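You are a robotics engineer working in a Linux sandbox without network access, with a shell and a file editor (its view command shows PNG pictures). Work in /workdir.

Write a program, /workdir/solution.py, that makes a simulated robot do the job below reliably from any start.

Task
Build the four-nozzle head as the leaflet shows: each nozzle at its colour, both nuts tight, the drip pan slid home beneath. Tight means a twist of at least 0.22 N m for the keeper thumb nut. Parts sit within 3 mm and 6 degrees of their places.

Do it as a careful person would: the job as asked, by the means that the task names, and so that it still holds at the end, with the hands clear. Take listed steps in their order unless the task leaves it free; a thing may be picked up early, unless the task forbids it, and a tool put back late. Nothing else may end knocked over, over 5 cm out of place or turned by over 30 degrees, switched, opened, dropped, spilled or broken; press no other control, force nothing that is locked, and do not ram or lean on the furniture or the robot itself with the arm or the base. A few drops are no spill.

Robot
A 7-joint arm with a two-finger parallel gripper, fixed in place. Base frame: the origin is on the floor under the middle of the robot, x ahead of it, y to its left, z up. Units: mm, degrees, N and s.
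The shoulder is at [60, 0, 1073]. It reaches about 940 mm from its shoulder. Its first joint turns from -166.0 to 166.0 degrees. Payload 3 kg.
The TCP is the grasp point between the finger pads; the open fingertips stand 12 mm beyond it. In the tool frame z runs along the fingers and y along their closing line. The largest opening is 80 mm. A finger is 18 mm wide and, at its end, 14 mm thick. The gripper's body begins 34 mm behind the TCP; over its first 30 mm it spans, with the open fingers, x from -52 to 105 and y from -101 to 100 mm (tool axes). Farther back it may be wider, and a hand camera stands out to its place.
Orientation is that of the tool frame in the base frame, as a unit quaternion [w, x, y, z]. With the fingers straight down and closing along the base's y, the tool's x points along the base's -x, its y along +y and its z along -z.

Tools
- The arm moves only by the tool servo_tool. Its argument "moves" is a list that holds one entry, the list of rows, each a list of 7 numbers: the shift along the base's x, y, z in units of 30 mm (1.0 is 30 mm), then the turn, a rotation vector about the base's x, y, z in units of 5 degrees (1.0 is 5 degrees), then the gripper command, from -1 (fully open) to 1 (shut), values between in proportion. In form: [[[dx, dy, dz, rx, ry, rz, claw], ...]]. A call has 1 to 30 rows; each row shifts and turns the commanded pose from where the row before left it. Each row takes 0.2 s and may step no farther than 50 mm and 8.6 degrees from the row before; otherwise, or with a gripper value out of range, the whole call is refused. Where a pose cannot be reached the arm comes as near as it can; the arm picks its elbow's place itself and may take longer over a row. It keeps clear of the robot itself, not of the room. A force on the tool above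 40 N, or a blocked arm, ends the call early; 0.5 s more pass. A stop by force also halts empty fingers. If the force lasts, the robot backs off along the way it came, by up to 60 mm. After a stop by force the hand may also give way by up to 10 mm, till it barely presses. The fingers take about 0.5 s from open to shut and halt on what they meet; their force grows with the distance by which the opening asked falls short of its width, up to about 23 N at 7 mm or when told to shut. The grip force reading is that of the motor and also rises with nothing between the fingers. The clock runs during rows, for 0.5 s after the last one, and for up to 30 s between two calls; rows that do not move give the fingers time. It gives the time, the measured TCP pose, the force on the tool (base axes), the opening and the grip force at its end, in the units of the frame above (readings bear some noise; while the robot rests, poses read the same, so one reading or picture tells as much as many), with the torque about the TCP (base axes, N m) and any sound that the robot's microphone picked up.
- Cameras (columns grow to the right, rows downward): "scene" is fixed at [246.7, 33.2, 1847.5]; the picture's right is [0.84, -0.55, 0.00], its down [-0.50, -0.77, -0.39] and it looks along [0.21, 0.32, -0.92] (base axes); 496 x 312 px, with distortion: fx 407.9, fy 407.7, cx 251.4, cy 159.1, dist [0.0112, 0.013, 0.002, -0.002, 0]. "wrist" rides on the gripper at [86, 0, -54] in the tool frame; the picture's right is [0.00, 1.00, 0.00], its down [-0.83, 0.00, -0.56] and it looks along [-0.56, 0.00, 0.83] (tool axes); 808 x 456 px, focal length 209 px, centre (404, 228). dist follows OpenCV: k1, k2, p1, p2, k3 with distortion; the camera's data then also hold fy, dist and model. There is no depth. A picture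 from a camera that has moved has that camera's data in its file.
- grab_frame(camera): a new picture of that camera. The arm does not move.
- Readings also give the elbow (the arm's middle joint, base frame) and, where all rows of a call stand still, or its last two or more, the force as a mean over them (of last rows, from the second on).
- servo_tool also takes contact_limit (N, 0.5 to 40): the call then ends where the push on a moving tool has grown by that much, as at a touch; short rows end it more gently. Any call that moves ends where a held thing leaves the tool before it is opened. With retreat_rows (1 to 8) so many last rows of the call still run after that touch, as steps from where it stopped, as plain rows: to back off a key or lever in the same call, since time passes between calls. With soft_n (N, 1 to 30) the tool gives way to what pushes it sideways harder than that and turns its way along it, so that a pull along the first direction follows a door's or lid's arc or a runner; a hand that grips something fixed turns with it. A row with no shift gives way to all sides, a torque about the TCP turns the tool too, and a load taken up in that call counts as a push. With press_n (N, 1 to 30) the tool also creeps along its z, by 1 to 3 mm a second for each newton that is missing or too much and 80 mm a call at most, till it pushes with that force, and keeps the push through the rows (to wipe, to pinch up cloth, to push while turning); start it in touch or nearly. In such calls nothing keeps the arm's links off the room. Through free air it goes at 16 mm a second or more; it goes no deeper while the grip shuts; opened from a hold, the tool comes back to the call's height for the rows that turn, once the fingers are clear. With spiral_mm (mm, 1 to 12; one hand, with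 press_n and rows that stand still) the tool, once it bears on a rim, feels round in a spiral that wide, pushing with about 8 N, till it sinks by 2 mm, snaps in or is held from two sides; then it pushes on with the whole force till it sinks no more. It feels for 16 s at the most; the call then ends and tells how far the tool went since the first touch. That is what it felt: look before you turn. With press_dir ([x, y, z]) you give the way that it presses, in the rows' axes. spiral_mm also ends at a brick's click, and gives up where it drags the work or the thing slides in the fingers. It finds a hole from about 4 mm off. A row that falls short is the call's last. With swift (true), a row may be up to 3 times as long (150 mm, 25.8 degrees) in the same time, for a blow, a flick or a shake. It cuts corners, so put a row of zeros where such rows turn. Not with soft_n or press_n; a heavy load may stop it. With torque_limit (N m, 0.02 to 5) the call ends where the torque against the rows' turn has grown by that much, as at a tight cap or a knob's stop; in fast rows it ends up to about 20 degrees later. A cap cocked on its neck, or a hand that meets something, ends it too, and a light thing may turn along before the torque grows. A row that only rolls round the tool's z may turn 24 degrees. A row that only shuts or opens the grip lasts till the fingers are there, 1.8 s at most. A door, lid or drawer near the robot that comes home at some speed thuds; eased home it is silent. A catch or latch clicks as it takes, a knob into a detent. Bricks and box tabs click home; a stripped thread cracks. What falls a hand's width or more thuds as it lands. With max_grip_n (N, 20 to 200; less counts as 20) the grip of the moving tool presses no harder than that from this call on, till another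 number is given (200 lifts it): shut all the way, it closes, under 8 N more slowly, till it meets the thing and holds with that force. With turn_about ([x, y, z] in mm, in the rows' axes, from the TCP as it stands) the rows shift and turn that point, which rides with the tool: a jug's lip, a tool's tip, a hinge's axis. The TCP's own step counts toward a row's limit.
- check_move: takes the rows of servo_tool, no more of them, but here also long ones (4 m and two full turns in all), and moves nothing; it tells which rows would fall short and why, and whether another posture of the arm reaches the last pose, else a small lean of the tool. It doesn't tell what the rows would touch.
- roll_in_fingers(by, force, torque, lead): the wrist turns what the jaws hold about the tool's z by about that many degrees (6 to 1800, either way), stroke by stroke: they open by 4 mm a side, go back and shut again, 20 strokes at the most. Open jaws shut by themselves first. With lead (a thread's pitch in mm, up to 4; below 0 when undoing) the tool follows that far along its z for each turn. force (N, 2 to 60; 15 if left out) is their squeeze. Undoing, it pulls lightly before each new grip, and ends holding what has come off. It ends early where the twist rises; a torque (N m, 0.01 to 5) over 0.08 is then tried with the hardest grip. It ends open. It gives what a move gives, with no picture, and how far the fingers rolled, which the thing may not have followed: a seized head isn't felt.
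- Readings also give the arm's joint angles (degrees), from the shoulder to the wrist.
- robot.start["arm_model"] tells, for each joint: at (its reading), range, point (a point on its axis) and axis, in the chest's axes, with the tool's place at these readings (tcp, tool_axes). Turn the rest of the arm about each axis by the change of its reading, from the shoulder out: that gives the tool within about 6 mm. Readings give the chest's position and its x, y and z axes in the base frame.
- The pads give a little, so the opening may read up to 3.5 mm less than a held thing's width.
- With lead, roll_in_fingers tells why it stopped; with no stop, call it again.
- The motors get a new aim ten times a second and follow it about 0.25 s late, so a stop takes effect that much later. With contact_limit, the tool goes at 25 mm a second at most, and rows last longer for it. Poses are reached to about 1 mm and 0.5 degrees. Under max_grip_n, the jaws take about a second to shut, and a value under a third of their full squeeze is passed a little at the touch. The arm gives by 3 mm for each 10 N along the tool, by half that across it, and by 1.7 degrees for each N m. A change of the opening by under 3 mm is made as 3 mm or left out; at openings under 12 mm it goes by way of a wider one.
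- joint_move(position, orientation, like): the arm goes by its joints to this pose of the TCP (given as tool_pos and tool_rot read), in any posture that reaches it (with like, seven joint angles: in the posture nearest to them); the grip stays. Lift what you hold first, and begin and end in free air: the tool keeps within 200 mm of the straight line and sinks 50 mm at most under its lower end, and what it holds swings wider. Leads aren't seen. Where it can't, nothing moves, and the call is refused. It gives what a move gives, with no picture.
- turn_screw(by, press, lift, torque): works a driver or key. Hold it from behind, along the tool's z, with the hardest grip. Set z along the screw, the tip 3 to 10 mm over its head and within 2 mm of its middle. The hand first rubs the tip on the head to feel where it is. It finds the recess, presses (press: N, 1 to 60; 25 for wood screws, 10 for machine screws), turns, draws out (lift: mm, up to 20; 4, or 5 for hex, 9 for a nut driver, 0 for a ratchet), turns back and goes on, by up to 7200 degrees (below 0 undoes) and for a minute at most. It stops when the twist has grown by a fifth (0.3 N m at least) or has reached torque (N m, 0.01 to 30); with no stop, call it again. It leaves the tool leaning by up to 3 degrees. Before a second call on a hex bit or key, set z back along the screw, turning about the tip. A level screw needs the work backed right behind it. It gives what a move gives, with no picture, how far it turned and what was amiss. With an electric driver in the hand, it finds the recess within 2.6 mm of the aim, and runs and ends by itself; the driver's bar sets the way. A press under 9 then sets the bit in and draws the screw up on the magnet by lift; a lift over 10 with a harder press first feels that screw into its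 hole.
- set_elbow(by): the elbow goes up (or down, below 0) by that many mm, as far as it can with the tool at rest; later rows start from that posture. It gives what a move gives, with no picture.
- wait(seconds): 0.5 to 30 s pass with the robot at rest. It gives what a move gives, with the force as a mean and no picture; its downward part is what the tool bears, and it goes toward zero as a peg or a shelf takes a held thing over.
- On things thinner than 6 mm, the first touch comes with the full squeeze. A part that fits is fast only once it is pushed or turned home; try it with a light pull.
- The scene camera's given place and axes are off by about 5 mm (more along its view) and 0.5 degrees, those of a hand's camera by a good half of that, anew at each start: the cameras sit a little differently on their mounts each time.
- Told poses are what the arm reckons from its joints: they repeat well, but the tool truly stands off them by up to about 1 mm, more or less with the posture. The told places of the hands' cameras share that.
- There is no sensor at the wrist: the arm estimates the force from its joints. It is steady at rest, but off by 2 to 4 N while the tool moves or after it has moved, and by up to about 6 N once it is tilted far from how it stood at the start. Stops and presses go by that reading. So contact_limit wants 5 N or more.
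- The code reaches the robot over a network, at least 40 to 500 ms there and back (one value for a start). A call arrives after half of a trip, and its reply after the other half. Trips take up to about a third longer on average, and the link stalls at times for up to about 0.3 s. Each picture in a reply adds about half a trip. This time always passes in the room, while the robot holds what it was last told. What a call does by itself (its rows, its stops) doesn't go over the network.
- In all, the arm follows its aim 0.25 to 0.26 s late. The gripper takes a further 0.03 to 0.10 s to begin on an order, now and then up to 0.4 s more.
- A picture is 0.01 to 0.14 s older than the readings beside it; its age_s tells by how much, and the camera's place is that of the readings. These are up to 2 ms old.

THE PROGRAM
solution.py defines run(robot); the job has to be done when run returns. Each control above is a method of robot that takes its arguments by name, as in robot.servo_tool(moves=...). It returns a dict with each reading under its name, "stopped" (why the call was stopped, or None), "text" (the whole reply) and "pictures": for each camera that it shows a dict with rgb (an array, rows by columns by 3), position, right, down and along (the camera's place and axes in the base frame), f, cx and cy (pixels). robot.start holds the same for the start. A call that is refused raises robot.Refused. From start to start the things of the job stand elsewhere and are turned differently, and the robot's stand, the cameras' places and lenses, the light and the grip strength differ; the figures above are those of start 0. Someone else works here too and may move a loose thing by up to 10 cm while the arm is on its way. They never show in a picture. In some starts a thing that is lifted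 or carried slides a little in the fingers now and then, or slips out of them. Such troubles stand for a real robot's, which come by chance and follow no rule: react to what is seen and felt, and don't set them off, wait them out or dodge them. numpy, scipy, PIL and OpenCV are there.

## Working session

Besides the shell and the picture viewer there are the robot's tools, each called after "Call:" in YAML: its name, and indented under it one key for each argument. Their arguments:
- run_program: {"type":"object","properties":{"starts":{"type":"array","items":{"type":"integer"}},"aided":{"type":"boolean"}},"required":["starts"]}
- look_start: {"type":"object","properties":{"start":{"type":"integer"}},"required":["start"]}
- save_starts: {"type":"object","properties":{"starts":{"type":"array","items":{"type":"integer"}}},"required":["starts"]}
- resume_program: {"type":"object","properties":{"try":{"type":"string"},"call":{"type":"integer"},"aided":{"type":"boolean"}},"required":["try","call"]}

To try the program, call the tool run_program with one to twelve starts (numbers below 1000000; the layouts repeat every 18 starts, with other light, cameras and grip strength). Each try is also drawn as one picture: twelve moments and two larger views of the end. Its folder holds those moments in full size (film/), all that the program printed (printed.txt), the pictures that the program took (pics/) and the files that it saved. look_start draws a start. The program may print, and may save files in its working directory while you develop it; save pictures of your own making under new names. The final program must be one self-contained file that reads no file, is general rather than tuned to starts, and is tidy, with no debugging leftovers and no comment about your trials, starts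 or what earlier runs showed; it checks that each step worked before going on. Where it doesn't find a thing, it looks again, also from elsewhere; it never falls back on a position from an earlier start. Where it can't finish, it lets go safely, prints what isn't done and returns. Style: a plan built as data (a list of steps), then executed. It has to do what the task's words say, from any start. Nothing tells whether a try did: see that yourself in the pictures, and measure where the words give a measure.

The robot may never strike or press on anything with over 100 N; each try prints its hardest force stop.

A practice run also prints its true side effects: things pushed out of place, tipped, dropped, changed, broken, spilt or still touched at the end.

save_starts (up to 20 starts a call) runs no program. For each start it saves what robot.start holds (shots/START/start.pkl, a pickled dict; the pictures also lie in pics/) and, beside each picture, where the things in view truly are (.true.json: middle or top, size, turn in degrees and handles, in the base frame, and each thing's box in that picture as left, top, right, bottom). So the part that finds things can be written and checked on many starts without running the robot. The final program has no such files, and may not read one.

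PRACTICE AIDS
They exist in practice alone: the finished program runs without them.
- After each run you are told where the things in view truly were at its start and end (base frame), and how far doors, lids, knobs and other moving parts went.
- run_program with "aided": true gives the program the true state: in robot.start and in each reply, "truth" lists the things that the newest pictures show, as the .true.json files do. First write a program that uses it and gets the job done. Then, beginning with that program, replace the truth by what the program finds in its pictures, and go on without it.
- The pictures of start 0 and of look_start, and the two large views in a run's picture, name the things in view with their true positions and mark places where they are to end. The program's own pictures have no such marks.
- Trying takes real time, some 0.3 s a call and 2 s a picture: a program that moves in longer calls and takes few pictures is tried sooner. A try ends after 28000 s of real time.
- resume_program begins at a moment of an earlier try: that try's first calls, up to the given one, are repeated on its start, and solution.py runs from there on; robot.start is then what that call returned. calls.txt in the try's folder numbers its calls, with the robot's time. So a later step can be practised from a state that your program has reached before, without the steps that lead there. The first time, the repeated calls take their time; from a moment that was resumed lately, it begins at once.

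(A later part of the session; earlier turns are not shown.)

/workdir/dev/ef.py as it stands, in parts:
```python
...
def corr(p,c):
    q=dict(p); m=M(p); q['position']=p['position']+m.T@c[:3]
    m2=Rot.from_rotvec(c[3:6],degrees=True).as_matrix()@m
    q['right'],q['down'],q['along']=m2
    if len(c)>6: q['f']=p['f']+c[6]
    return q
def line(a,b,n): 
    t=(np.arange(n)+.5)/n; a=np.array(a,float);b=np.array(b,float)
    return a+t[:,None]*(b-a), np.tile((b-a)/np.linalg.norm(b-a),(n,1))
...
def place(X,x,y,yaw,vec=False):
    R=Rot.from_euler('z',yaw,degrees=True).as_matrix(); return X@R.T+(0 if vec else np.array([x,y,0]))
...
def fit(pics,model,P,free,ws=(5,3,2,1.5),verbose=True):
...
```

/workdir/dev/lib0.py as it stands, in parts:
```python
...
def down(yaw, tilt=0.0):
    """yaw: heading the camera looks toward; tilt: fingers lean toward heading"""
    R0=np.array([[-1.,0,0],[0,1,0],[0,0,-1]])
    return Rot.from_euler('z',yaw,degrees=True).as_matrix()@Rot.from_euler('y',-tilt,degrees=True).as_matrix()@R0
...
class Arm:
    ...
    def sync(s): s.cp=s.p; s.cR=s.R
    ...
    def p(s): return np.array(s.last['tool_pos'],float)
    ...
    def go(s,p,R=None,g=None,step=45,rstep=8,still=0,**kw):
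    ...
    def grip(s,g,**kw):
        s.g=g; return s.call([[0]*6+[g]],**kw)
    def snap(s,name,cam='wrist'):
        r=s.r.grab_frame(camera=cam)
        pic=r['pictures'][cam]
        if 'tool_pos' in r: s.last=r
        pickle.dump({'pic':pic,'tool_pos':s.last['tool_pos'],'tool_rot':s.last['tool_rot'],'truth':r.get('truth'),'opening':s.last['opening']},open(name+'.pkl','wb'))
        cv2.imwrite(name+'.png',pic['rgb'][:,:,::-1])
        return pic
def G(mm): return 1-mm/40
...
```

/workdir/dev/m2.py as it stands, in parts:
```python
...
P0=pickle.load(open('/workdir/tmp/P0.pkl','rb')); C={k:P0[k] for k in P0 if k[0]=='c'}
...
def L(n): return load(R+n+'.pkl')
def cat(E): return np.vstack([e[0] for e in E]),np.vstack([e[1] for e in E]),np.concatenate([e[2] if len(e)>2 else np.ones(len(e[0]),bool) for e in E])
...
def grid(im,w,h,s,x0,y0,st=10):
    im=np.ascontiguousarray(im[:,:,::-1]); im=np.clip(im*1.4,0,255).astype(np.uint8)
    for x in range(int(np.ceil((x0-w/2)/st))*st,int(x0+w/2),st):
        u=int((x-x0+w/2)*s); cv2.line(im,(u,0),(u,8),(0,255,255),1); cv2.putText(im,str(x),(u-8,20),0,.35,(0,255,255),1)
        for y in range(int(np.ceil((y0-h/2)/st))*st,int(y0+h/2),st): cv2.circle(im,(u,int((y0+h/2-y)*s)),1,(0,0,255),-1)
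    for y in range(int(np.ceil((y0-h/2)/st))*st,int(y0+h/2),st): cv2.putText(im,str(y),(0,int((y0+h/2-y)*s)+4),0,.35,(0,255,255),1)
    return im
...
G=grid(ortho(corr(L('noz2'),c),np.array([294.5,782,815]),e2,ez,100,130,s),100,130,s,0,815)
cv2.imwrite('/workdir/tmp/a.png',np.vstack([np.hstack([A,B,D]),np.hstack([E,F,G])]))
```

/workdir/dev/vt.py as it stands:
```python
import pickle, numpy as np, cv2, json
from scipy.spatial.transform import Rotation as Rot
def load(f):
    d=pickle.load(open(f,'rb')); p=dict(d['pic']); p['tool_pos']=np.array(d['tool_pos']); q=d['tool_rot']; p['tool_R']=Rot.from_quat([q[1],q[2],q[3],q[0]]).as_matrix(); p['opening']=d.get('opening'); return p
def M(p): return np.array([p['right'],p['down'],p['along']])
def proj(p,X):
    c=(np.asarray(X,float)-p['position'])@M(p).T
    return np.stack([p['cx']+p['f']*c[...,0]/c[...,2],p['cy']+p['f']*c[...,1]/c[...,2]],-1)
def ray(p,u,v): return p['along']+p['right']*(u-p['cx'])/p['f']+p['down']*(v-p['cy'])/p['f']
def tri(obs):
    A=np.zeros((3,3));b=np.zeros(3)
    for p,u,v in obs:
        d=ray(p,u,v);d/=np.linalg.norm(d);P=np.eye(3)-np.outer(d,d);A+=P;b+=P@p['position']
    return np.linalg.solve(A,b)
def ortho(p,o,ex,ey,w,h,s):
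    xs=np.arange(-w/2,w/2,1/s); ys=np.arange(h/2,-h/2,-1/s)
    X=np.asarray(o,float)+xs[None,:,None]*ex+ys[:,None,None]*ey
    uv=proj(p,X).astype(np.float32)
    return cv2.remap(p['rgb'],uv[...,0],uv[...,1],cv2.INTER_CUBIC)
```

Call:
run_program:
  starts: [0,1,3,4,9,12]
  aided: true

```text
start 0: the program ran to its end; ended at 55 s after 37 calls; force stops 0; side effects: none; picture: runs/007_start0/film.png
truly, at the start (base frame, mm): drip pan middle [602.0, 200.0, 751.0], turned 40.0 degrees; guide bush middle [658.0, 88.0, 752.0], turned -140.0 degrees; yellow trial nozzle middle [305.0, 759.0, 812.0], turned -65.0 degrees; guide bush middle [366.0, 363.0, 752.0], turned 90.0 degrees; red trial nozzle middle [263.0, 850.0, 812.0], turned -65.0 degrees; guide bush middle [429.0, 262.0, 752.0], turned -101.0 degrees; green trial nozzle middle [326.0, 714.0, 812.0], turned -65.0 degrees; guide bush middle [575.0, 457.0, 752.0], turned -26.0 degrees; blue trial nozzle middle [284.0, 805.0, 812.0], turned -65.0 degrees; keeper bar middle [169.0, 498.0, 745.0], turned -60.0 degrees; orange spacer middle [747.0, 300.0, 748.0], turned -65.0 degrees; orange spacer middle [810.0, 128.0, 748.0], turned -105.0 degrees; keeper thumb nut middle [798.0, 268.0, 752.0], turned -14.0 degrees; keeper thumb nut middle [849.0, 163.0, 752.0], turned -136.0 degrees
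truly, at the end (base frame, mm): drip pan middle [602.0, 200.0, 751.0], turned 40.0 degrees; guide bush middle [656.0, 84.0, 756.0], turned -164.0 degrees; yellow trial nozzle middle [305.0, 759.0, 812.0], turned -65.0 degrees; guide bush middle [366.0, 363.0, 752.0], turned 90.0 degrees; red trial nozzle middle [263.0, 850.0, 812.0], turned -65.0 degrees; green trial nozzle middle [326.0, 714.0, 812.0], turned -65.0 degrees; guide bush middle [575.0, 457.0, 752.0], turned -26.0 degrees; blue trial nozzle middle [284.0, 805.0, 812.0], turned -65.0 degrees; keeper bar middle [169.0, 498.0, 745.0], turned -60.0 degrees; orange spacer middle [747.0, 300.0, 748.0], turned -65.0 degrees; orange spacer middle [810.0, 128.0, 748.0], turned -105.0 degrees; keeper thumb nut middle [798.0, 268.0, 752.0], turned -14.0 degrees; keeper thumb nut middle [849.0, 163.0, 752.0], turned -136.0 degrees
grip 759 33.1 33.1 23.0 offset [0.5 0.5 0.7] tilt 1
grip 766 33.1 33.1 23.0 offset [0.4 0.  0.4] tilt 0
grip 762 33.1 33.1 23.5 offset [0.4 0.  0.8] tilt 0
   54.5 [658.0, 86.4, 908.1] e [0.0, 0.0, 0.0] [0.0, 0.0, 0.0] F [-0.3, 0.5, -0.1] T [-0.2, 0.01, -0.26] o 0.0 18.0 stopped in row 7: the held thing left the tool; the commanded pose is now the measured one
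grip 764 33.1 0.0 18.0 offset [  -2.   -12.4 -139.1] tilt 37
{'name': 'guide bush', 'centre': [656.0, 74.0, 757.0], 'size': [34.0, 34.0, 24.0], 'yaw': -140.0, 'tilt': 37, 'foot_top_z': [733.0, 781.0]}

start 1: the program ran to its end; ended at 150 s after 80 calls; force stops 1, the hardest at 40 N; side effects: none; picture: runs/007_start1/film.png
truly, at the start (base frame, mm): drip pan middle [398.0, -227.0, 751.0], turned -73.0 degrees; guide bush middle [762.0, -224.0, 752.0], turned 75.0 degrees; yellow trial nozzle middle [609.0, 368.0, 812.0], turned -111.0 degrees; guide bush middle [625.0, -344.0, 752.0], turned -15.0 degrees; red trial nozzle middle [645.0, 461.0, 812.0], turned -111.0 degrees; guide bush middle [683.0, -56.0, 752.0], turned -130.0 degrees; green trial nozzle middle [591.0, 321.0, 812.0], turned -111.0 degrees; guide bush middle [553.0, -250.0, 752.0], turned 24.0 degrees; blue trial nozzle middle [627.0, 415.0, 812.0], turned -111.0 degrees; keeper bar middle [405.0, 236.0, 745.0], turned -93.0 degrees; orange spacer middle [424.0, 35.0, 748.0], turned -170.0 degrees; orange spacer middle [419.0, -44.0, 748.0], turned 89.0 degrees; keeper thumb nut middle [726.0, -152.0, 752.0], turned -164.0 degrees; keeper thumb nut middle [598.0, -406.0, 752.0], turned 170.0 degrees
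truly, at the end (base frame, mm): drip pan middle [398.0, -227.0, 751.0], turned -73.0 degrees; guide bush middle [762.0, -224.0, 752.0], turned 75.0 degrees; yellow trial nozzle middle [609.0, 368.0, 812.0], turned -111.0 degrees; guide bush middle [625.0, -344.0, 752.0], turned -15.0 degrees; red trial nozzle middle [645.0, 461.0, 812.0], turned -111.0 degrees; guide bush middle [683.0, -56.0, 752.0], turned -130.0 degrees; green trial nozzle middle [591.0, 321.0, 812.0], turned -111.0 degrees; guide bush middle [553.0, -250.0, 752.0], turned 25.0 degrees; blue trial nozzle middle [627.0, 415.0, 812.0], turned -111.0 degrees; keeper bar middle [405.0, 236.0, 745.0], turned -93.0 degrees; orange spacer middle [424.0, 35.0, 748.0], turned -170.0 degrees; orange spacer middle [419.0, -44.0, 748.0], turned 89.0 degrees; keeper thumb nut middle [726.0, -152.0, 752.0], turned -164.0 degrees
grip 759 32.8 32.8 45.0 offset [-0.6  0.3 -0.2] tilt 0
   18.1 [553.6, -249.6, 758.8] e [0.0, 0.0, 0.0] [0.0, 0.0, 0.0] F [0.9, -0.7, -0.1] T [0.0, 0.16, 0.01] o 32.8 44.6 stops so far: 1, the hardest at 40 N stopped in row 9: the force on the tool passed its limit at 40 N (the readings are from after the stop); the commanded pose is now the measured one
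grip 766 32.8 32.8 45.1 offset [ 1.1 -0.4  0.4] tilt 0
grip 762 33.0 33.0 45.5 offset [ 1.  -0.7  1.2] tilt 0
grip 764 32.8 32.8 44.8 offset [ 0.8 -0.3 -0.4] tilt 1
grip 759 32.8 32.8 44.9 offset [ 0.1 -0.5 -0.2] tilt 0
grip 766 32.8 32.8 44.9 offset [ 0.7 -0.5 -0.6] tilt 0
grip 762 33.0 33.0 44.7 offset [ 1.3 -0.4  0.3] tilt 0
grip 764 32.8 32.8 44.6 offset [ 2.  -0.4  0.1] tilt 0

start 3: the program ran to its end; ended at 11 s after 7 calls; force stops 1, the hardest at 40 N; side effects: nh bush is still touched; picture: runs/007_start3/film.png
truly, at the start (base frame, mm): drip pan middle [570.0, 24.0, 751.0], turned -36.0 degrees; guide bush middle [338.0, 182.0, 752.0], turned -102.0 degrees; yellow trial nozzle middle [178.0, 584.0, 812.0], turned -41.0 degrees; guide bush middle [348.0, 264.0, 752.0], turned -54.0 degrees; red trial nozzle middle [103.0, 650.0, 812.0], turned -41.0 degrees; guide bush middle [472.0, 194.0, 752.0], turned -32.0 degrees; green trial nozzle middle [215.0, 551.0, 812.0], turned -41.0 degrees; guide bush middle [573.0, 240.0, 752.0], turned 53.0 degrees; blue trial nozzle middle [140.0, 617.0, 812.0], turned -41.0 degrees; keeper bar middle [163.0, 399.0, 745.0], turned 115.0 degrees; orange spacer middle [468.0, 501.0, 748.0], turned -103.0 degrees; orange spacer middle [292.0, 225.0, 748.0], turned 58.0 degrees; keeper thumb nut middle [651.0, 296.0, 752.0], turned -66.0 degrees; keeper thumb nut middle [664.0, 96.0, 752.0], turned -157.0 degrees
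truly, at the end (base frame, mm): drip pan middle [570.0, 24.0, 751.0], turned -36.0 degrees; guide bush middle [338.0, 182.0, 752.0], turned -102.0 degrees; yellow trial nozzle middle [178.0, 584.0, 812.0], turned -41.0 degrees; red trial nozzle middle [103.0, 650.0, 812.0], turned -41.0 degrees; guide bush middle [472.0, 194.0, 752.0], turned -32.0 degrees; green trial nozzle middle [215.0, 551.0, 812.0], turned -41.0 degrees; guide bush middle [572.0, 241.0, 767.0], turned 53.0 degrees; blue trial nozzle middle [140.0, 617.0, 812.0], turned -41.0 degrees; keeper bar middle [163.0, 399.0, 745.0], turned 115.0 degrees; orange spacer middle [468.0, 501.0, 748.0], turned -103.0 degrees; keeper thumb nut middle [651.0, 296.0, 752.0], turned -66.0 degrees; keeper thumb nut middle [664.0, 96.0, 752.0], turned -157.0 degrees; leaflet middle [613.0, 611.0, 873.0], turned -50.0 degrees
   9.1 [572.9, 240.8, 773.8] e [0.0, 0.0, 0.0] [0.0, 0.0, 0.0] F [1.5, 0.4, 1.0] T [-0.06, 0.12, -0.09] o 32.8 39.9 stops so far: 1, the hardest at 40 N stopped in row 3: the force on the tool passed its limit at 40 N (the readings are from after the stop); the commanded pose is now the measured one
grip 759 32.8 32.8 39.9 offset [-0.9  0.2  0.2] tilt 0
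{'name': 'guide bush', 'centre': [572.0, 241.0, 767.0], 'size': [34.0, 34.0, 24.0], 'yaw': 53.0, 'tilt': 0, 'foot_top_z': [754.0, 779.0]}

start 4: the program ran to its end; ended at 51 s after 32 calls; force stops 0; side effects: none; picture: runs/007_start4/film.png
truly, at the start (base frame, mm): drip pan middle [340.0, -283.0, 751.0], turned -89.0 degrees; guide bush middle [359.0, 31.0, 752.0], turned 57.0 degrees; yellow trial nozzle middle [491.0, 391.0, 812.0], turned -84.0 degrees; guide bush middle [348.0, -80.0, 752.0], turned -102.0 degrees; red trial nozzle middle [480.0, 490.0, 812.0], turned -84.0 degrees; guide bush middle [610.0, -243.0, 752.0], turned 55.0 degrees; green trial nozzle middle [496.0, 341.0, 812.0], turned -84.0 degrees; guide bush middle [571.0, -181.0, 752.0], turned -160.0 degrees; blue trial nozzle middle [486.0, 441.0, 812.0], turned -84.0 degrees; keeper bar middle [365.0, 337.0, 745.0], turned 78.0 degrees; orange spacer middle [375.0, -132.0, 748.0], turned 87.0 degrees; orange spacer middle [627.0, 94.0, 748.0], turned 77.0 degrees; keeper thumb nut middle [538.0, -300.0, 752.0], turned -67.0 degrees; keeper thumb nut middle [569.0, -435.0, 752.0], turned -168.0 degrees; leaflet middle [810.0, -62.0, 873.0], turned -102.0 degrees
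truly, at the end (base frame, mm): drip pan middle [340.0, -283.0, 751.0], turned -89.0 degrees; yellow trial nozzle middle [491.0, 391.0, 812.0], turned -84.0 degrees; guide bush middle [348.0, -80.0, 752.0], turned -102.0 degrees; red trial nozzle middle [480.0, 490.0, 812.0], turned -84.0 degrees; guide bush middle [610.0, -243.0, 752.0], turned 55.0 degrees; green trial nozzle middle [496.0, 341.0, 812.0], turned -84.0 degrees; guide bush middle [570.0, -178.0, 752.0], turned -161.0 degrees; blue trial nozzle middle [486.0, 441.0, 812.0], turned -84.0 degrees; keeper bar middle [365.0, 337.0, 745.0], turned 78.0 degrees; orange spacer middle [375.0, -132.0, 748.0], turned 87.0 degrees; orange spacer middle [627.0, 94.0, 748.0], turned 77.0 degrees; keeper thumb nut middle [538.0, -300.0, 752.0], turned -67.0 degrees; keeper thumb nut middle [569.0, -435.0, 752.0], turned -168.0 degrees; leaflet middle [810.0, -62.0, 873.0], turned -102.0 degrees
grip 759 32.7 32.7 39.6 offset [-0.9  0.8  0.4] tilt 0
grip 766 32.7 32.7 39.7 offset [-0.1  0.3  0. ] tilt 0
grip 762 32.9 32.9 39.9 offset [0.4 0.5 1.3] tilt 0
moved {'name': 'guide bush', 'centre': [570.0, -178.0, 752.0], 'size': [34.0, 34.0, 24.0], 'yaw': -161.0, 'tilt': 0, 'foot_top_z': [740.0, 764.0]}

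start 9: the program ran to its end; ended at 125 s after 80 calls; force stops 0; side effects: none; picture: runs/007_start9/film.png
truly, at the start (base frame, mm): drip pan middle [516.0, -244.0, 751.0], turned -94.0 degrees; guide bush middle [818.0, 26.0, 752.0], turned 107.0 degrees; yellow trial nozzle middle [798.0, 328.0, 812.0], turned -91.0 degrees; guide bush middle [498.0, -4.0, 752.0], turned 37.0 degrees; red trial nozzle middle [799.0, 428.0, 812.0], turned -91.0 degrees; guide bush middle [690.0, -220.0, 752.0], turned 64.0 degrees; green trial nozzle middle [797.0, 278.0, 812.0], turned -91.0 degrees; guide bush middle [702.0, -394.0, 752.0], turned -93.0 degrees; blue trial nozzle middle [798.0, 378.0, 812.0], turned -91.0 degrees; keeper bar middle [582.0, 220.0, 745.0], turned -123.0 degrees; orange spacer middle [625.0, -221.0, 748.0], turned -143.0 degrees; orange spacer middle [599.0, -495.0, 748.0], turned 34.0 degrees; keeper thumb nut middle [798.0, -210.0, 752.0], turned 168.0 degrees; keeper thumb nut middle [730.0, -333.0, 752.0], turned -65.0 degrees
truly, at the end (base frame, mm): drip pan middle [516.0, -244.0, 751.0], turned -94.0 degrees; guide bush middle [818.0, 26.0, 752.0], turned 107.0 degrees; yellow trial nozzle middle [798.0, 328.0, 812.0], turned -91.0 degrees; guide bush middle [497.0, -5.0, 752.0], turned 35.0 degrees; red trial nozzle middle [799.0, 428.0, 812.0], turned -91.0 degrees; guide bush middle [690.0, -220.0, 752.0], turned 64.0 degrees; green trial nozzle middle [797.0, 278.0, 812.0], turned -91.0 degrees; guide bush middle [702.0, -394.0, 752.0], turned -93.0 degrees; blue trial nozzle middle [798.0, 378.0, 812.0], turned -91.0 degrees; keeper bar middle [582.0, 220.0, 745.0], turned -123.0 degrees; orange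 spacer middle [625.0, -221.0, 748.0], turned -143.0 degrees; orange spacer middle [599.0, -495.0, 748.0], turned 34.0 degrees; keeper thumb nut middle [798.0, -210.0, 752.0], turned 168.0 degrees; keeper thumb nut middle [730.0, -333.0, 752.0], turned -65.0 degrees
grip 759 32.8 32.8 31.3 offset [ 0.7 -1.1  0.3] tilt 0
grip 766 32.8 32.8 30.8 offset [-0.2 -0.2 -0.1] tilt 0
grip 762 33.1 33.1 31.2 offset [ 0.2 -0.4  0.4] tilt 0
grip 764 32.8 32.8 31.6 offset [-1.1 -0.6 -0.2] tilt 0
grip 759 32.8 32.8 30.8 offset [ 0.2 -0.8 -0.2] tilt 0
grip 766 32.8 32.8 31.4 offset [-0.1 -0.8 -0.3] tilt 0
grip 762 33.1 33.1 31.3 offset [ 0.4 -0.8  1. ] tilt 0
grip 764 32.8 32.8 31.4 offset [ 0.  -0.3 -0.3] tilt 0

start 12: the program ran to its end; ended at 106 s after 80 calls; force stops 18, the hardest at 57 N; side effects: none; picture: runs/007_start12/film.png
truly, at the start (base frame, mm): drip pan middle [554.0, 25.0, 751.0], turned 131.0 degrees; guide bush middle [682.0, 217.0, 752.0], turned 122.0 degrees; yellow trial nozzle middle [221.0, 609.0, 812.0], turned -58.0 degrees; guide bush middle [406.0, 193.0, 752.0], turned -107.0 degrees; red trial nozzle middle [168.0, 694.0, 812.0], turned -58.0 degrees; guide bush middle [604.0, 303.0, 752.0], turned -132.0 degrees; green trial nozzle middle [247.0, 567.0, 812.0], turned -58.0 degrees; guide bush middle [533.0, 233.0, 752.0], turned 80.0 degrees; blue trial nozzle middle [194.0, 652.0, 812.0], turned -58.0 degrees; keeper bar middle [105.0, 457.0, 745.0], turned 115.0 degrees; orange spacer middle [447.0, 512.0, 748.0], turned 43.0 degrees; orange spacer middle [261.0, 269.0, 748.0], turned -27.0 degrees; keeper thumb nut middle [569.0, 159.0, 752.0], turned -139.0 degrees; keeper thumb nut middle [722.0, 30.0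, 752.0], turned 7.0 degrees; nozzle caddy middle [207.0, 630.0, 780.0], turned -58.0 degrees
truly, at the end (base frame, mm): drip pan middle [554.0, 25.0, 751.0], turned 131.0 degrees; guide bush middle [682.0, 217.0, 752.0], turned 122.0 degrees; yellow trial nozzle middle [221.0, 609.0, 812.0], turned -58.0 degrees; guide bush middle [406.0, 193.0, 752.0], turned -107.0 degrees; red trial nozzle middle [168.0, 694.0, 812.0], turned -58.0 degrees; guide bush middle [604.0, 303.0, 752.0], turned -132.0 degrees; green trial nozzle middle [247.0, 567.0, 812.0], turned -58.0 degrees; guide bush middle [533.0, 233.0, 752.0], turned 80.0 degrees; blue trial nozzle middle [194.0, 652.0, 812.0], turned -58.0 degrees; keeper bar middle [105.0, 457.0, 745.0], turned 115.0 degrees; orange spacer middle [447.0, 512.0, 748.0], turned 43.0 degrees; keeper thumb nut middle [569.0, 159.0, 752.0], turned -139.0 degrees; keeper thumb nut middle [722.0, 30.0, 752.0], turned 7.0 degrees; leaflet middle [633.0, 516.0, 873.0], turned -45.0 degrees
 57 N stopped in row 6: the force on the tool passed its limit at 40 N (the readings are from after the stop); the commanded pose is now the measured one
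grip 759 0.0 0.0 16.6 offset [  -0.3    0.  -171.7] tilt 0
   66.3 [534.8, 234.1, 849.9] e [0.0, 0.0, 0.0] [0.0, 0.0, 0.0] F [-0.4, -2.9, 5.3] T [0.33, 0.28, 0.02] o 0.0 0.0 stops so far: 12, the hardest at 57 N stopped in row 6: the force on the tool passed its limit at 40 N (the readings are from after the stop); the commanded pose is now the measured one
   70.4 [533.3, 233.9, 850.2] e [0.0, 0.0, 0.0] [0.0, 0.0, 0.0] F [-0.1, -2.3, 1.1] T [0.26, 0.13, -0.01] o 55.0 0.1 stops so far: 13, the hardest at 57 N stopped in row 6: the force on the tool passed its limit at 40 N (the readings are from after the stop); the commanded pose is now the measured one
grip 766 0.0 0.0 16.4 offset [  -0.4    0.7 -164. ] tilt 0
   79.1 [532.9, 232.5, 849.8] e [0.0, 0.0, 0.0] [0.0, 0.0, 0.0] F [1.4, -2.8, 2.9] T [0.25, 0.11, -0.06] o 0.0 0.1 stops so far: 14, the hardest at 57 N stopped in row 6: the force on the tool passed its limit at 40 N (the readings are from after the stop); the commanded pose is now the measured one
   83.1 [533.7, 232.6, 852.1] e [0.0, 0.0, 0.0] [0.0, 0.0, 0.0] F [1.1, -2.3, 2.3] T [0.13, 0.1, -0.05] o 55.0 0.2 stops so far: 15, the hardest at 57 N stopped in row 6: the force on the tool passed its limit at 40 N (the readings are from after the stop); the commanded pose is now the measured one
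grip 762 0.0 0.0 16.5 offset [   0.5    0.  -166.8] tilt 0
   92.2 [535.0, 236.7, 848.0] e [0.0, 0.0, 0.0] [0.0, 0.0, 0.0] F [0.6, -1.0, 2.1] T [0.22, 0.2, -0.04] o 0.0 0.0 stops so far: 16, the hardest at 57 N stopped in row 7: the force on the tool passed its limit at 41 N (the readings are from after the stop); the commanded pose is now the measured one
   96.1 [532.8, 232.9, 851.0] e [0.0, 0.0, 0.0] [0.0, 0.0, 0.0] F [-0.1, -1.3, 2.4] T [0.15, 0.0, -0.08] o 55.2 0.1 stops so far: 17, the hardest at 57 N stopped in row 6: the force on the tool passed its limit at 40 N (the readings are from after the stop); the commanded pose is now the measured one
grip 764 0.0 0.0 14.4 offset [  -0.9    0.2 -166.2] tilt 0
   105.2 [534.9, 236.4, 848.0] e [0.0, 0.0, 0.0] [0.0, 0.0, 0.0] F [0.1, -0.1, 0.9] T [0.04, 0.09, -0.13] o 0.0 0.0 stops so far: 18, the hardest at 57 N stopped in row 7: the force on the tool passed its limit at 40 N (the readings are from after the stop); the commanded pose is now the measured one
```

```bash
cd /workdir; cat > dev/e6.py <<'E'
def run(robot):
    a=Arm(robot); a.quiet=True
    s=robot.start['pictures']['scene']; al=s['along']; 
    c=s['position']+al*480
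    zz=s['right']*0.2-s['down']; zz-=al*(zz@al); zz/=np.linalg.norm(zz)
    a.go([450,350,1200],down(55,30))
    for k,ang in enumerate((0,90,180)):
        x=-al*np.cos(np.radians(ang))+np.cross(zz,-al)*np.sin(np.radians(ang)); R=np.array([x,np.cross(zz,x),zz]).T
        q=Rot.from_matrix(R).as_quat()
        try:
            a.last=robot.joint_move(position=list(c+zz*130),orientation=[q[3],*q[:3]]); a.sync(); a.grip(G(34)); a.snap(f'hand{k}','scene'); print(a.last['joint angles'])
        except robot.Refused as e: print(e)
    a.last=robot.joint_move(position=[450,300,1000],orientation=robot.start['tool_rot'],like=robot.start['joint angles']); a.sync()
    print('probe'); a.grip(1)
    P=np.array([120,640,0.])+np.array([-60,0,0])
    P=np.array([720,20,0.])
    a.go(P+z*950,down(0))
    P=np.array([740,0,0.])
    for yaw,t in [(90,0),(90,-30),(90,-45),(90,-55),(90,-70),(90,15),(90,22),(90,30),(90,45)]:
        R=down(yaw,t); Q=np.array([745,-30 if t>=0 else -30,0.])
        if t>0: R=down(-90,t)
        if t>0: Q=np.array([745,-110,0.])
        if t<0: R=down(90,t); Q=np.array([745,-110,0.])
        a.go(Q+z*880,R); h=max(12,52*np.sin(np.radians(-t))-34*np.cos(np.radians(t)),105*np.sin(np.radians(t))-34*np.cos(np.radians(t)))+740+6
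        a.go(Q+z*h,R,step=10); f0=a.last['force'][2]
        while h>745:
            h-=3; a.go(Q+z*h,R,step=3)
            if a.last['force'][2]-f0>5 or a.last['stopped']: break
        print(yaw,t,'contact at',a.p.round(1),a.last['force'],a.last['wrist_torque'],a.last['joint angles'])
        a.go(Q+z*880,R)
E
cat dev/lib0.py dev/e6.py > solution.py
```

```text
(no output)
```

Call:
run_program:
  starts: [0]
  aided: true

```text
start 0: the program ran to its end; ended at 109 s after 78 calls; force stops 0; side effects: none; picture: runs/008_start0/film.png
truly, at the start (base frame, mm): drip pan middle [602.0, 200.0, 751.0], turned 40.0 degrees; guide bush middle [658.0, 88.0, 752.0], turned -140.0 degrees; yellow trial nozzle middle [305.0, 759.0, 812.0], turned -65.0 degrees; guide bush middle [366.0, 363.0, 752.0], turned 90.0 degrees; red trial nozzle middle [263.0, 850.0, 812.0], turned -65.0 degrees; guide bush middle [429.0, 262.0, 752.0], turned -101.0 degrees; green trial nozzle middle [326.0, 714.0, 812.0], turned -65.0 degrees; guide bush middle [575.0, 457.0, 752.0], turned -26.0 degrees; blue trial nozzle middle [284.0, 805.0, 812.0], turned -65.0 degrees; keeper bar middle [169.0, 498.0, 745.0], turned -60.0 degrees; orange spacer middle [747.0, 300.0, 748.0], turned -65.0 degrees; orange spacer middle [810.0, 128.0, 748.0], turned -105.0 degrees; keeper thumb nut middle [798.0, 268.0, 752.0], turned -14.0 degrees; keeper thumb nut middle [849.0, 163.0, 752.0], turned -136.0 degrees
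truly, at the end (base frame, mm): drip pan middle [602.0, 200.0, 751.0], turned 40.0 degrees; guide bush middle [658.0, 88.0, 752.0], turned -140.0 degrees; yellow trial nozzle middle [305.0, 759.0, 812.0], turned -65.0 degrees; guide bush middle [366.0, 363.0, 752.0], turned 90.0 degrees; red trial nozzle middle [263.0, 850.0, 812.0], turned -65.0 degrees; green trial nozzle middle [326.0, 714.0, 812.0], turned -65.0 degrees; guide bush middle [575.0, 457.0, 752.0], turned -26.0 degrees; blue trial nozzle middle [284.0, 805.0, 812.0], turned -65.0 degrees; keeper bar middle [169.0, 498.0, 745.0], turned -60.0 degrees; orange spacer middle [747.0, 300.0, 748.0], turned -65.0 degrees; keeper thumb nut middle [798.0, 268.0, 752.0], turned -14.0 degrees; keeper thumb nut middle [849.0, 163.0, 752.0], turned -136.0 degrees
[15.5, -43.3, 14.8, 132.6, 153.0, 28.7, 45.2]
[45.6, -41.2, -7.1, 129.7, 163.6, 21.4, 107.3]
[27.2, -41.6, 6.6, 131.4, 156.6, 25.4, -145.0]
probe
90 0 contact at [745.3 -30.4 752. ] [-4.5, -0.5, 6.4] [-0.13, 0.06, 0.07] [8.8, 51.6, -12.8, 91.0, 16.0, 39.2, -101.9]
90 -30 contact at [ 745.2 -110.5  754.8] [-2.2, -0.6, 6.5] [-0.1, 0.04, 0.04] [20.8, 57.8, -29.8, 90.2, -8.3, 37.8, -80.0]
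90 -45 contact at [ 745.  -110.1  754.9] [-3.1, -1.6, 9.4] [-0.23, 0.18, -0.04] [29.0, 64.1, -37.4, 87.5, -17.1, 42.7, -68.2]
90 -55 contact at [ 745.9 -110.2  755.6] [-1.4, -1.2, 8.1] [0.43, 0.23, 0.17] [32.7, 68.4, -40.7, 85.1, -21.7, 46.7, -62.8]
90 -70 contact at [ 745.1 -110.   773.1] [-0.9, -1.2, 4.1] [0.05, 0.07, 0.02] [38.1, 75.2, -46.3, 81.0, -26.8, 56.2, -57.0]
90 15 contact at [ 745.3 -110.2  754.2] [-1.0, 0.6, 5.7] [-0.08, 0.09, 0.14] [34.7, 70.1, -51.5, 87.3, 46.7, 47.7, 63.3]
90 22 contact at [ 745.2 -110.1  754.4] [-2.8, -1.5, 5.1] [0.17, -0.02, 0.22] [38.3, 73.0, -54.3, 87.9, 43.5, 45.9, 68.1]
90 30 contact at [ 745.3 -110.   754.9] [-3.0, -1.6, 7.5] [-0.01, 0.07, 0.09] [41.7, 77.0, -57.3, 87.7, 38.8, 45.2, 74.4]
90 45 contact at [ 745.6 -111.   771.1] [-0.7, -4.6, 5.9] [0.62, 0.03, 0.15] [47.7, 84.0, -63.7, 87.8, 32.2, 46.4, 83.1]
```

```bash
cd /workdir/dev; python3 - <<'E'
from vt import *
ims=[]
for k in range(3):
    p=load(f'/workdir/runs/008_start0/hand{k}.pkl'); R=p['tool_R']; s=1.7
    e=R[:,0] if k==1 else R[:,1]
    im=ortho(p,p['tool_pos']-R[:,2]*130,e,-R[:,2],320,340,s)[:,:,::-1].copy()
    for x in range(-150,151,25):
        for zz in range(-300,26,25):
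            u,v=int((x+160)*s),int((zz+300)*s); cv2.circle(im,(u,v),1,(0,0,255),-1)
            if x==-150: cv2.putText(im,str(zz),(0,v),0,.35,(0,255,255))
        cv2.putText(im,str(x),(u-8,570),0,.35,(0,255,255))
    ims.append(im)
cv2.imwrite('/workdir/tmp/a.png',np.hstack(ims))
E
```

```text
(no output)
```

View /workdir/tmp/a.png

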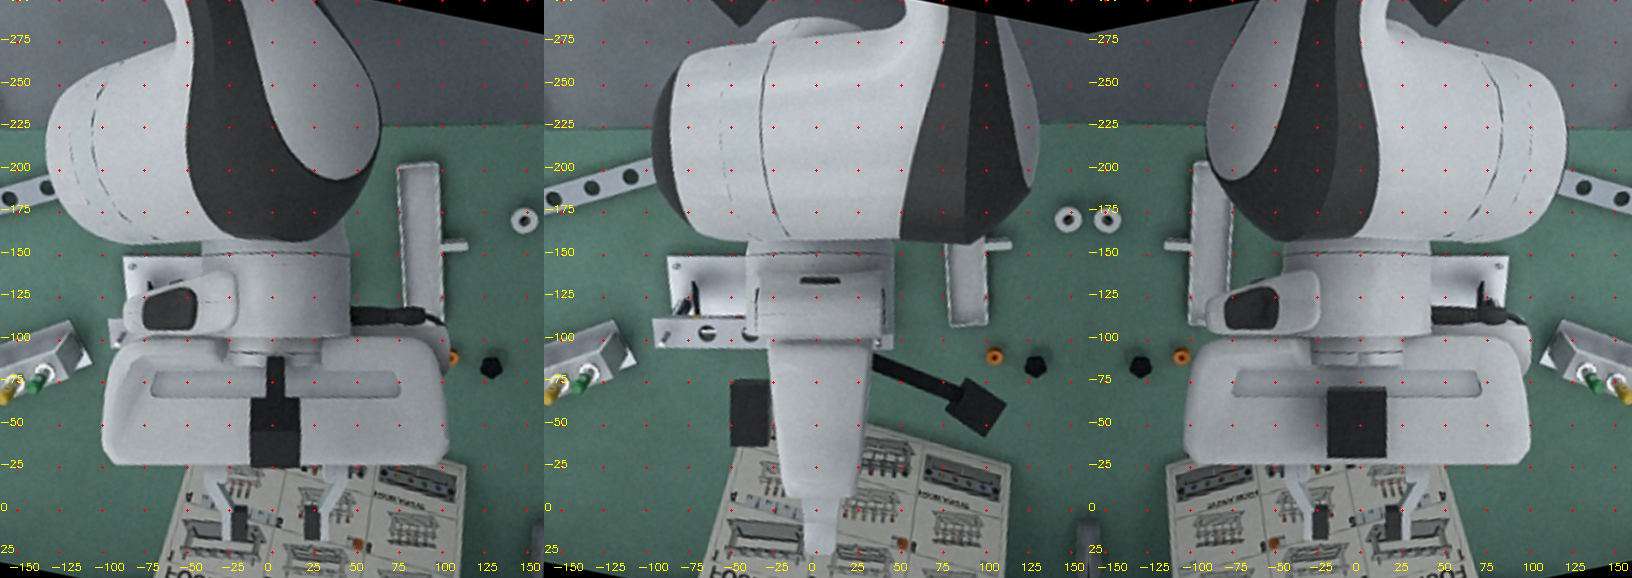

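```bash
cd /workdir/dev; cat > m3.py <<'E'
exec(open('m2.py').read().split('def bush')[0])
exec('def grid'+open('m2.py').read().split('def grid')[1].split("a=np.radians(P0")[0])
ex,ey,ez=np.eye(3)
# leaflet
def leaf(P,q):
    w=P['w']/2; a=[-w,0,P['z0']]; b=[w,0,P['z0']]; c_=[w,P['d'],P['z1']]; d=[-w,P['d'],P['z1']]
    X,T,v=cat([line(a,b,30),line(b,c_,20),line(c_,d,30),line(d,a,20)]); return place(X,P['x'],P['y'],P['yaw']),place(T,0,0,P['yaw'],True),v
LP=[load(f'/workdir/runs/003_start0/leaf{i}.pkl') for i in (0,1,2,5,6,8)]+[L('fr6'),L('fr0'),L('fr7')]
fit(LP,leaf,dict(C,x=767-96.5*np.sin(np.radians(27)),y=594-96.5*np.cos(np.radians(27)),yaw=-27,w=420,z0=741,z1=1005,d=140),'x y yaw w z1 d'.split(),ws=(14,10,6,4,3,2))
def cad(P,q):
    l,w,z=P['l']/2,P['w']/2,P['z']; L_,W,Z=P['L']/2,P['W']/2,P['Z']
    X,T,v=cat([line([-l,-w,z],[l,-w,z],30),line([-l,w,z],[l,w,z],30),line([l,-w,z],[l,w,z],10),line([-l,-w,z],[-l,w,z],10),line([-L_,-W,Z],[L_,-W,Z],30),line([L_,-W,Z],[L_,0,Z],8)]); return place(X,P['x'],P['y'],P['yaw']),place(T,0,0,P['yaw'],True),v
fit([L(f'noz{i}') for i in range(5)]+[L('fr2'),L('fr5')],cad,dict(C,x=295,y=782,yaw=-65,l=200,w=46,z=819,L=216,W=80,Z=743),'x y yaw l w z L W Z'.split(),ws=(6,4,3,2))
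def pb(P,q):
    X,T,v=cat([line([-150,P['b'],749],[150,P['b'],749],30)]); return place(X,P0['x'],P0['y'],P0['yaw']),place(T,0,0,P0['yaw'],True),v
fit([L('fr6'),L('fr1'),L('fr3')],pb,dict(C,b=44),['b'],ws=(4,3,2))
s=8
A=grid(ortho(corr(L('nut1'),c),[848.5,162.5,763],ex,ey,56,56,s),56,56,s,0,0,5)
def side(n,x,y,zc,w,h,s):
    q=corr(L(n),c); d=np.array([x,y,0])-q['position']*[1,1,0]; d/=np.linalg.norm(d); return grid(ortho(q,[x,y,zc],np.cross(d,ez),ez,w,h,s),w,h,s,0,zc,5)
B=side('nut4',848.5,162.5,750,56,56,s); D=side('fr14',797.5,267.5,750,56,56,s); E=side('bush2',428.56,261.29,750,56,56,s)
q=corr(L('fing2'),c); q0=L('fing2'); Rt=np.array([[0,1,0],[-.828,0,-.561],[-.561,0,.828]]).T@M(q0); Rt=Rt.T; tp=q0['position']-Rt@np.array([86.4,0,-54.1])
G=grid(ortho(q,tp+Rt@[9,30,-10],Rt[:,1],-Rt[:,2],56,56,s),56,56,s,30,10,5); H=grid(ortho(q,tp+Rt@[9,-30,-10],Rt[:,1],-Rt[:,2],56,56,s),56,56,s,-30,10,5)
cv2.imwrite('/workdir/tmp/a.png',np.vstack([np.hstack([A,B,D]),np.hstack([E,H,G])]))
for i in range(18):
    S=pickle.load(open(f'/workdir/shots/{i}/start.pkl','rb')); o=[]
    for cam in ('scene','wrist'):
        im=cv2.GaussianBlur(S['pictures'][cam]['rgb'].astype(np.float32),(0,0),1)+6; a=np.log(im[...,1]/im[...,0]); b=np.log(im[...,1]/im[...,2]); m=(a>.2)&(b>.04)
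        g=(np.abs(a)<.15)&(im[...,1]>150)
        o.append(f"{cam} mat {np.median(a[m]):.2f} {np.median(b[m]):.2f} G {np.median(im[...,1][m]):.0f} sd {a[m].std():.3f} grey {np.median(a[g]):.2f} {np.median(b[g]):.2f}")
    if i%2==0: print(i,*o)
E
python3 m3.py
```

```text
{'x': 723.3, 'y': 507.97, 'yaw': -27.32, 'w': 423.01, 'z1': 1004.43, 'd': 149.41}
[(84, 0.3), (51, 0.3), (49, 0.58), (37, 0.48), (39, 0.34), (60, 0.6), (33, 0.27), (26, 0.4), (24, 0.39)]
{'x': 294.26, 'y': 781.17, 'yaw': -65.6, 'l': 203.13, 'w': 43.32, 'z': 819.54, 'L': 214.4, 'W': 80.48, 'Z': 742.57}
[(97, 0.35), (97, 0.27), (103, 0.23), (95, 0.16), (91, 0.21), (80, 0.28), (90, 0.23)]
{'b': 45.44}
[(30, 0.12), (30, 0.13), (30, 0.09)]
0 scene mat 0.30 0.08 G 105 sd 0.019 grey 0.03 -0.02 wrist mat 0.30 0.08 G 138 sd 0.025 grey 0.04 -0.03
2 scene mat 0.29 0.06 G 118 sd 0.135 grey 0.10 -0.10 wrist mat 0.35 0.04 G 105 sd 0.081 grey 0.06 -0.07
4 scene mat 0.31 0.07 G 124 sd 0.020 grey 0.06 -0.05 wrist mat 0.29 0.07 G 139 sd 0.042 grey 0.04 -0.04
6 scene mat 0.34 0.04 G 129 sd 0.021 grey 0.08 -0.08 wrist mat 0.53 0.15 G 104 sd 0.288 grey 0.08 -0.11
8 scene mat 0.27 0.08 G 108 sd 0.016 grey -0.01 -0.02 wrist mat 0.28 0.09 G 112 sd 0.024 grey 0.02 -0.02
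10 scene mat 0.32 0.05 G 128 sd 0.019 grey 0.04 -0.05 wrist mat 0.35 0.04 G 137 sd 0.057 grey 0.07 -0.08
12 scene mat 0.32 0.07 G 116 sd 0.018 grey 0.05 -0.03 wrist mat 0.34 0.07 G 151 sd 0.025 grey 0.09 -0.05
14 scene mat 0.29 0.05 G 104 sd 0.015 grey 0.04 -0.05 wrist mat 0.32 0.06 G 122 sd 0.054 grey 0.06 -0.05
16 scene mat 0.31 0.05 G 109 sd 0.016 grey 0.04 -0.05 wrist mat 0.32 0.06 G 125 sd 0.021 grey 0.06 -0.04
```

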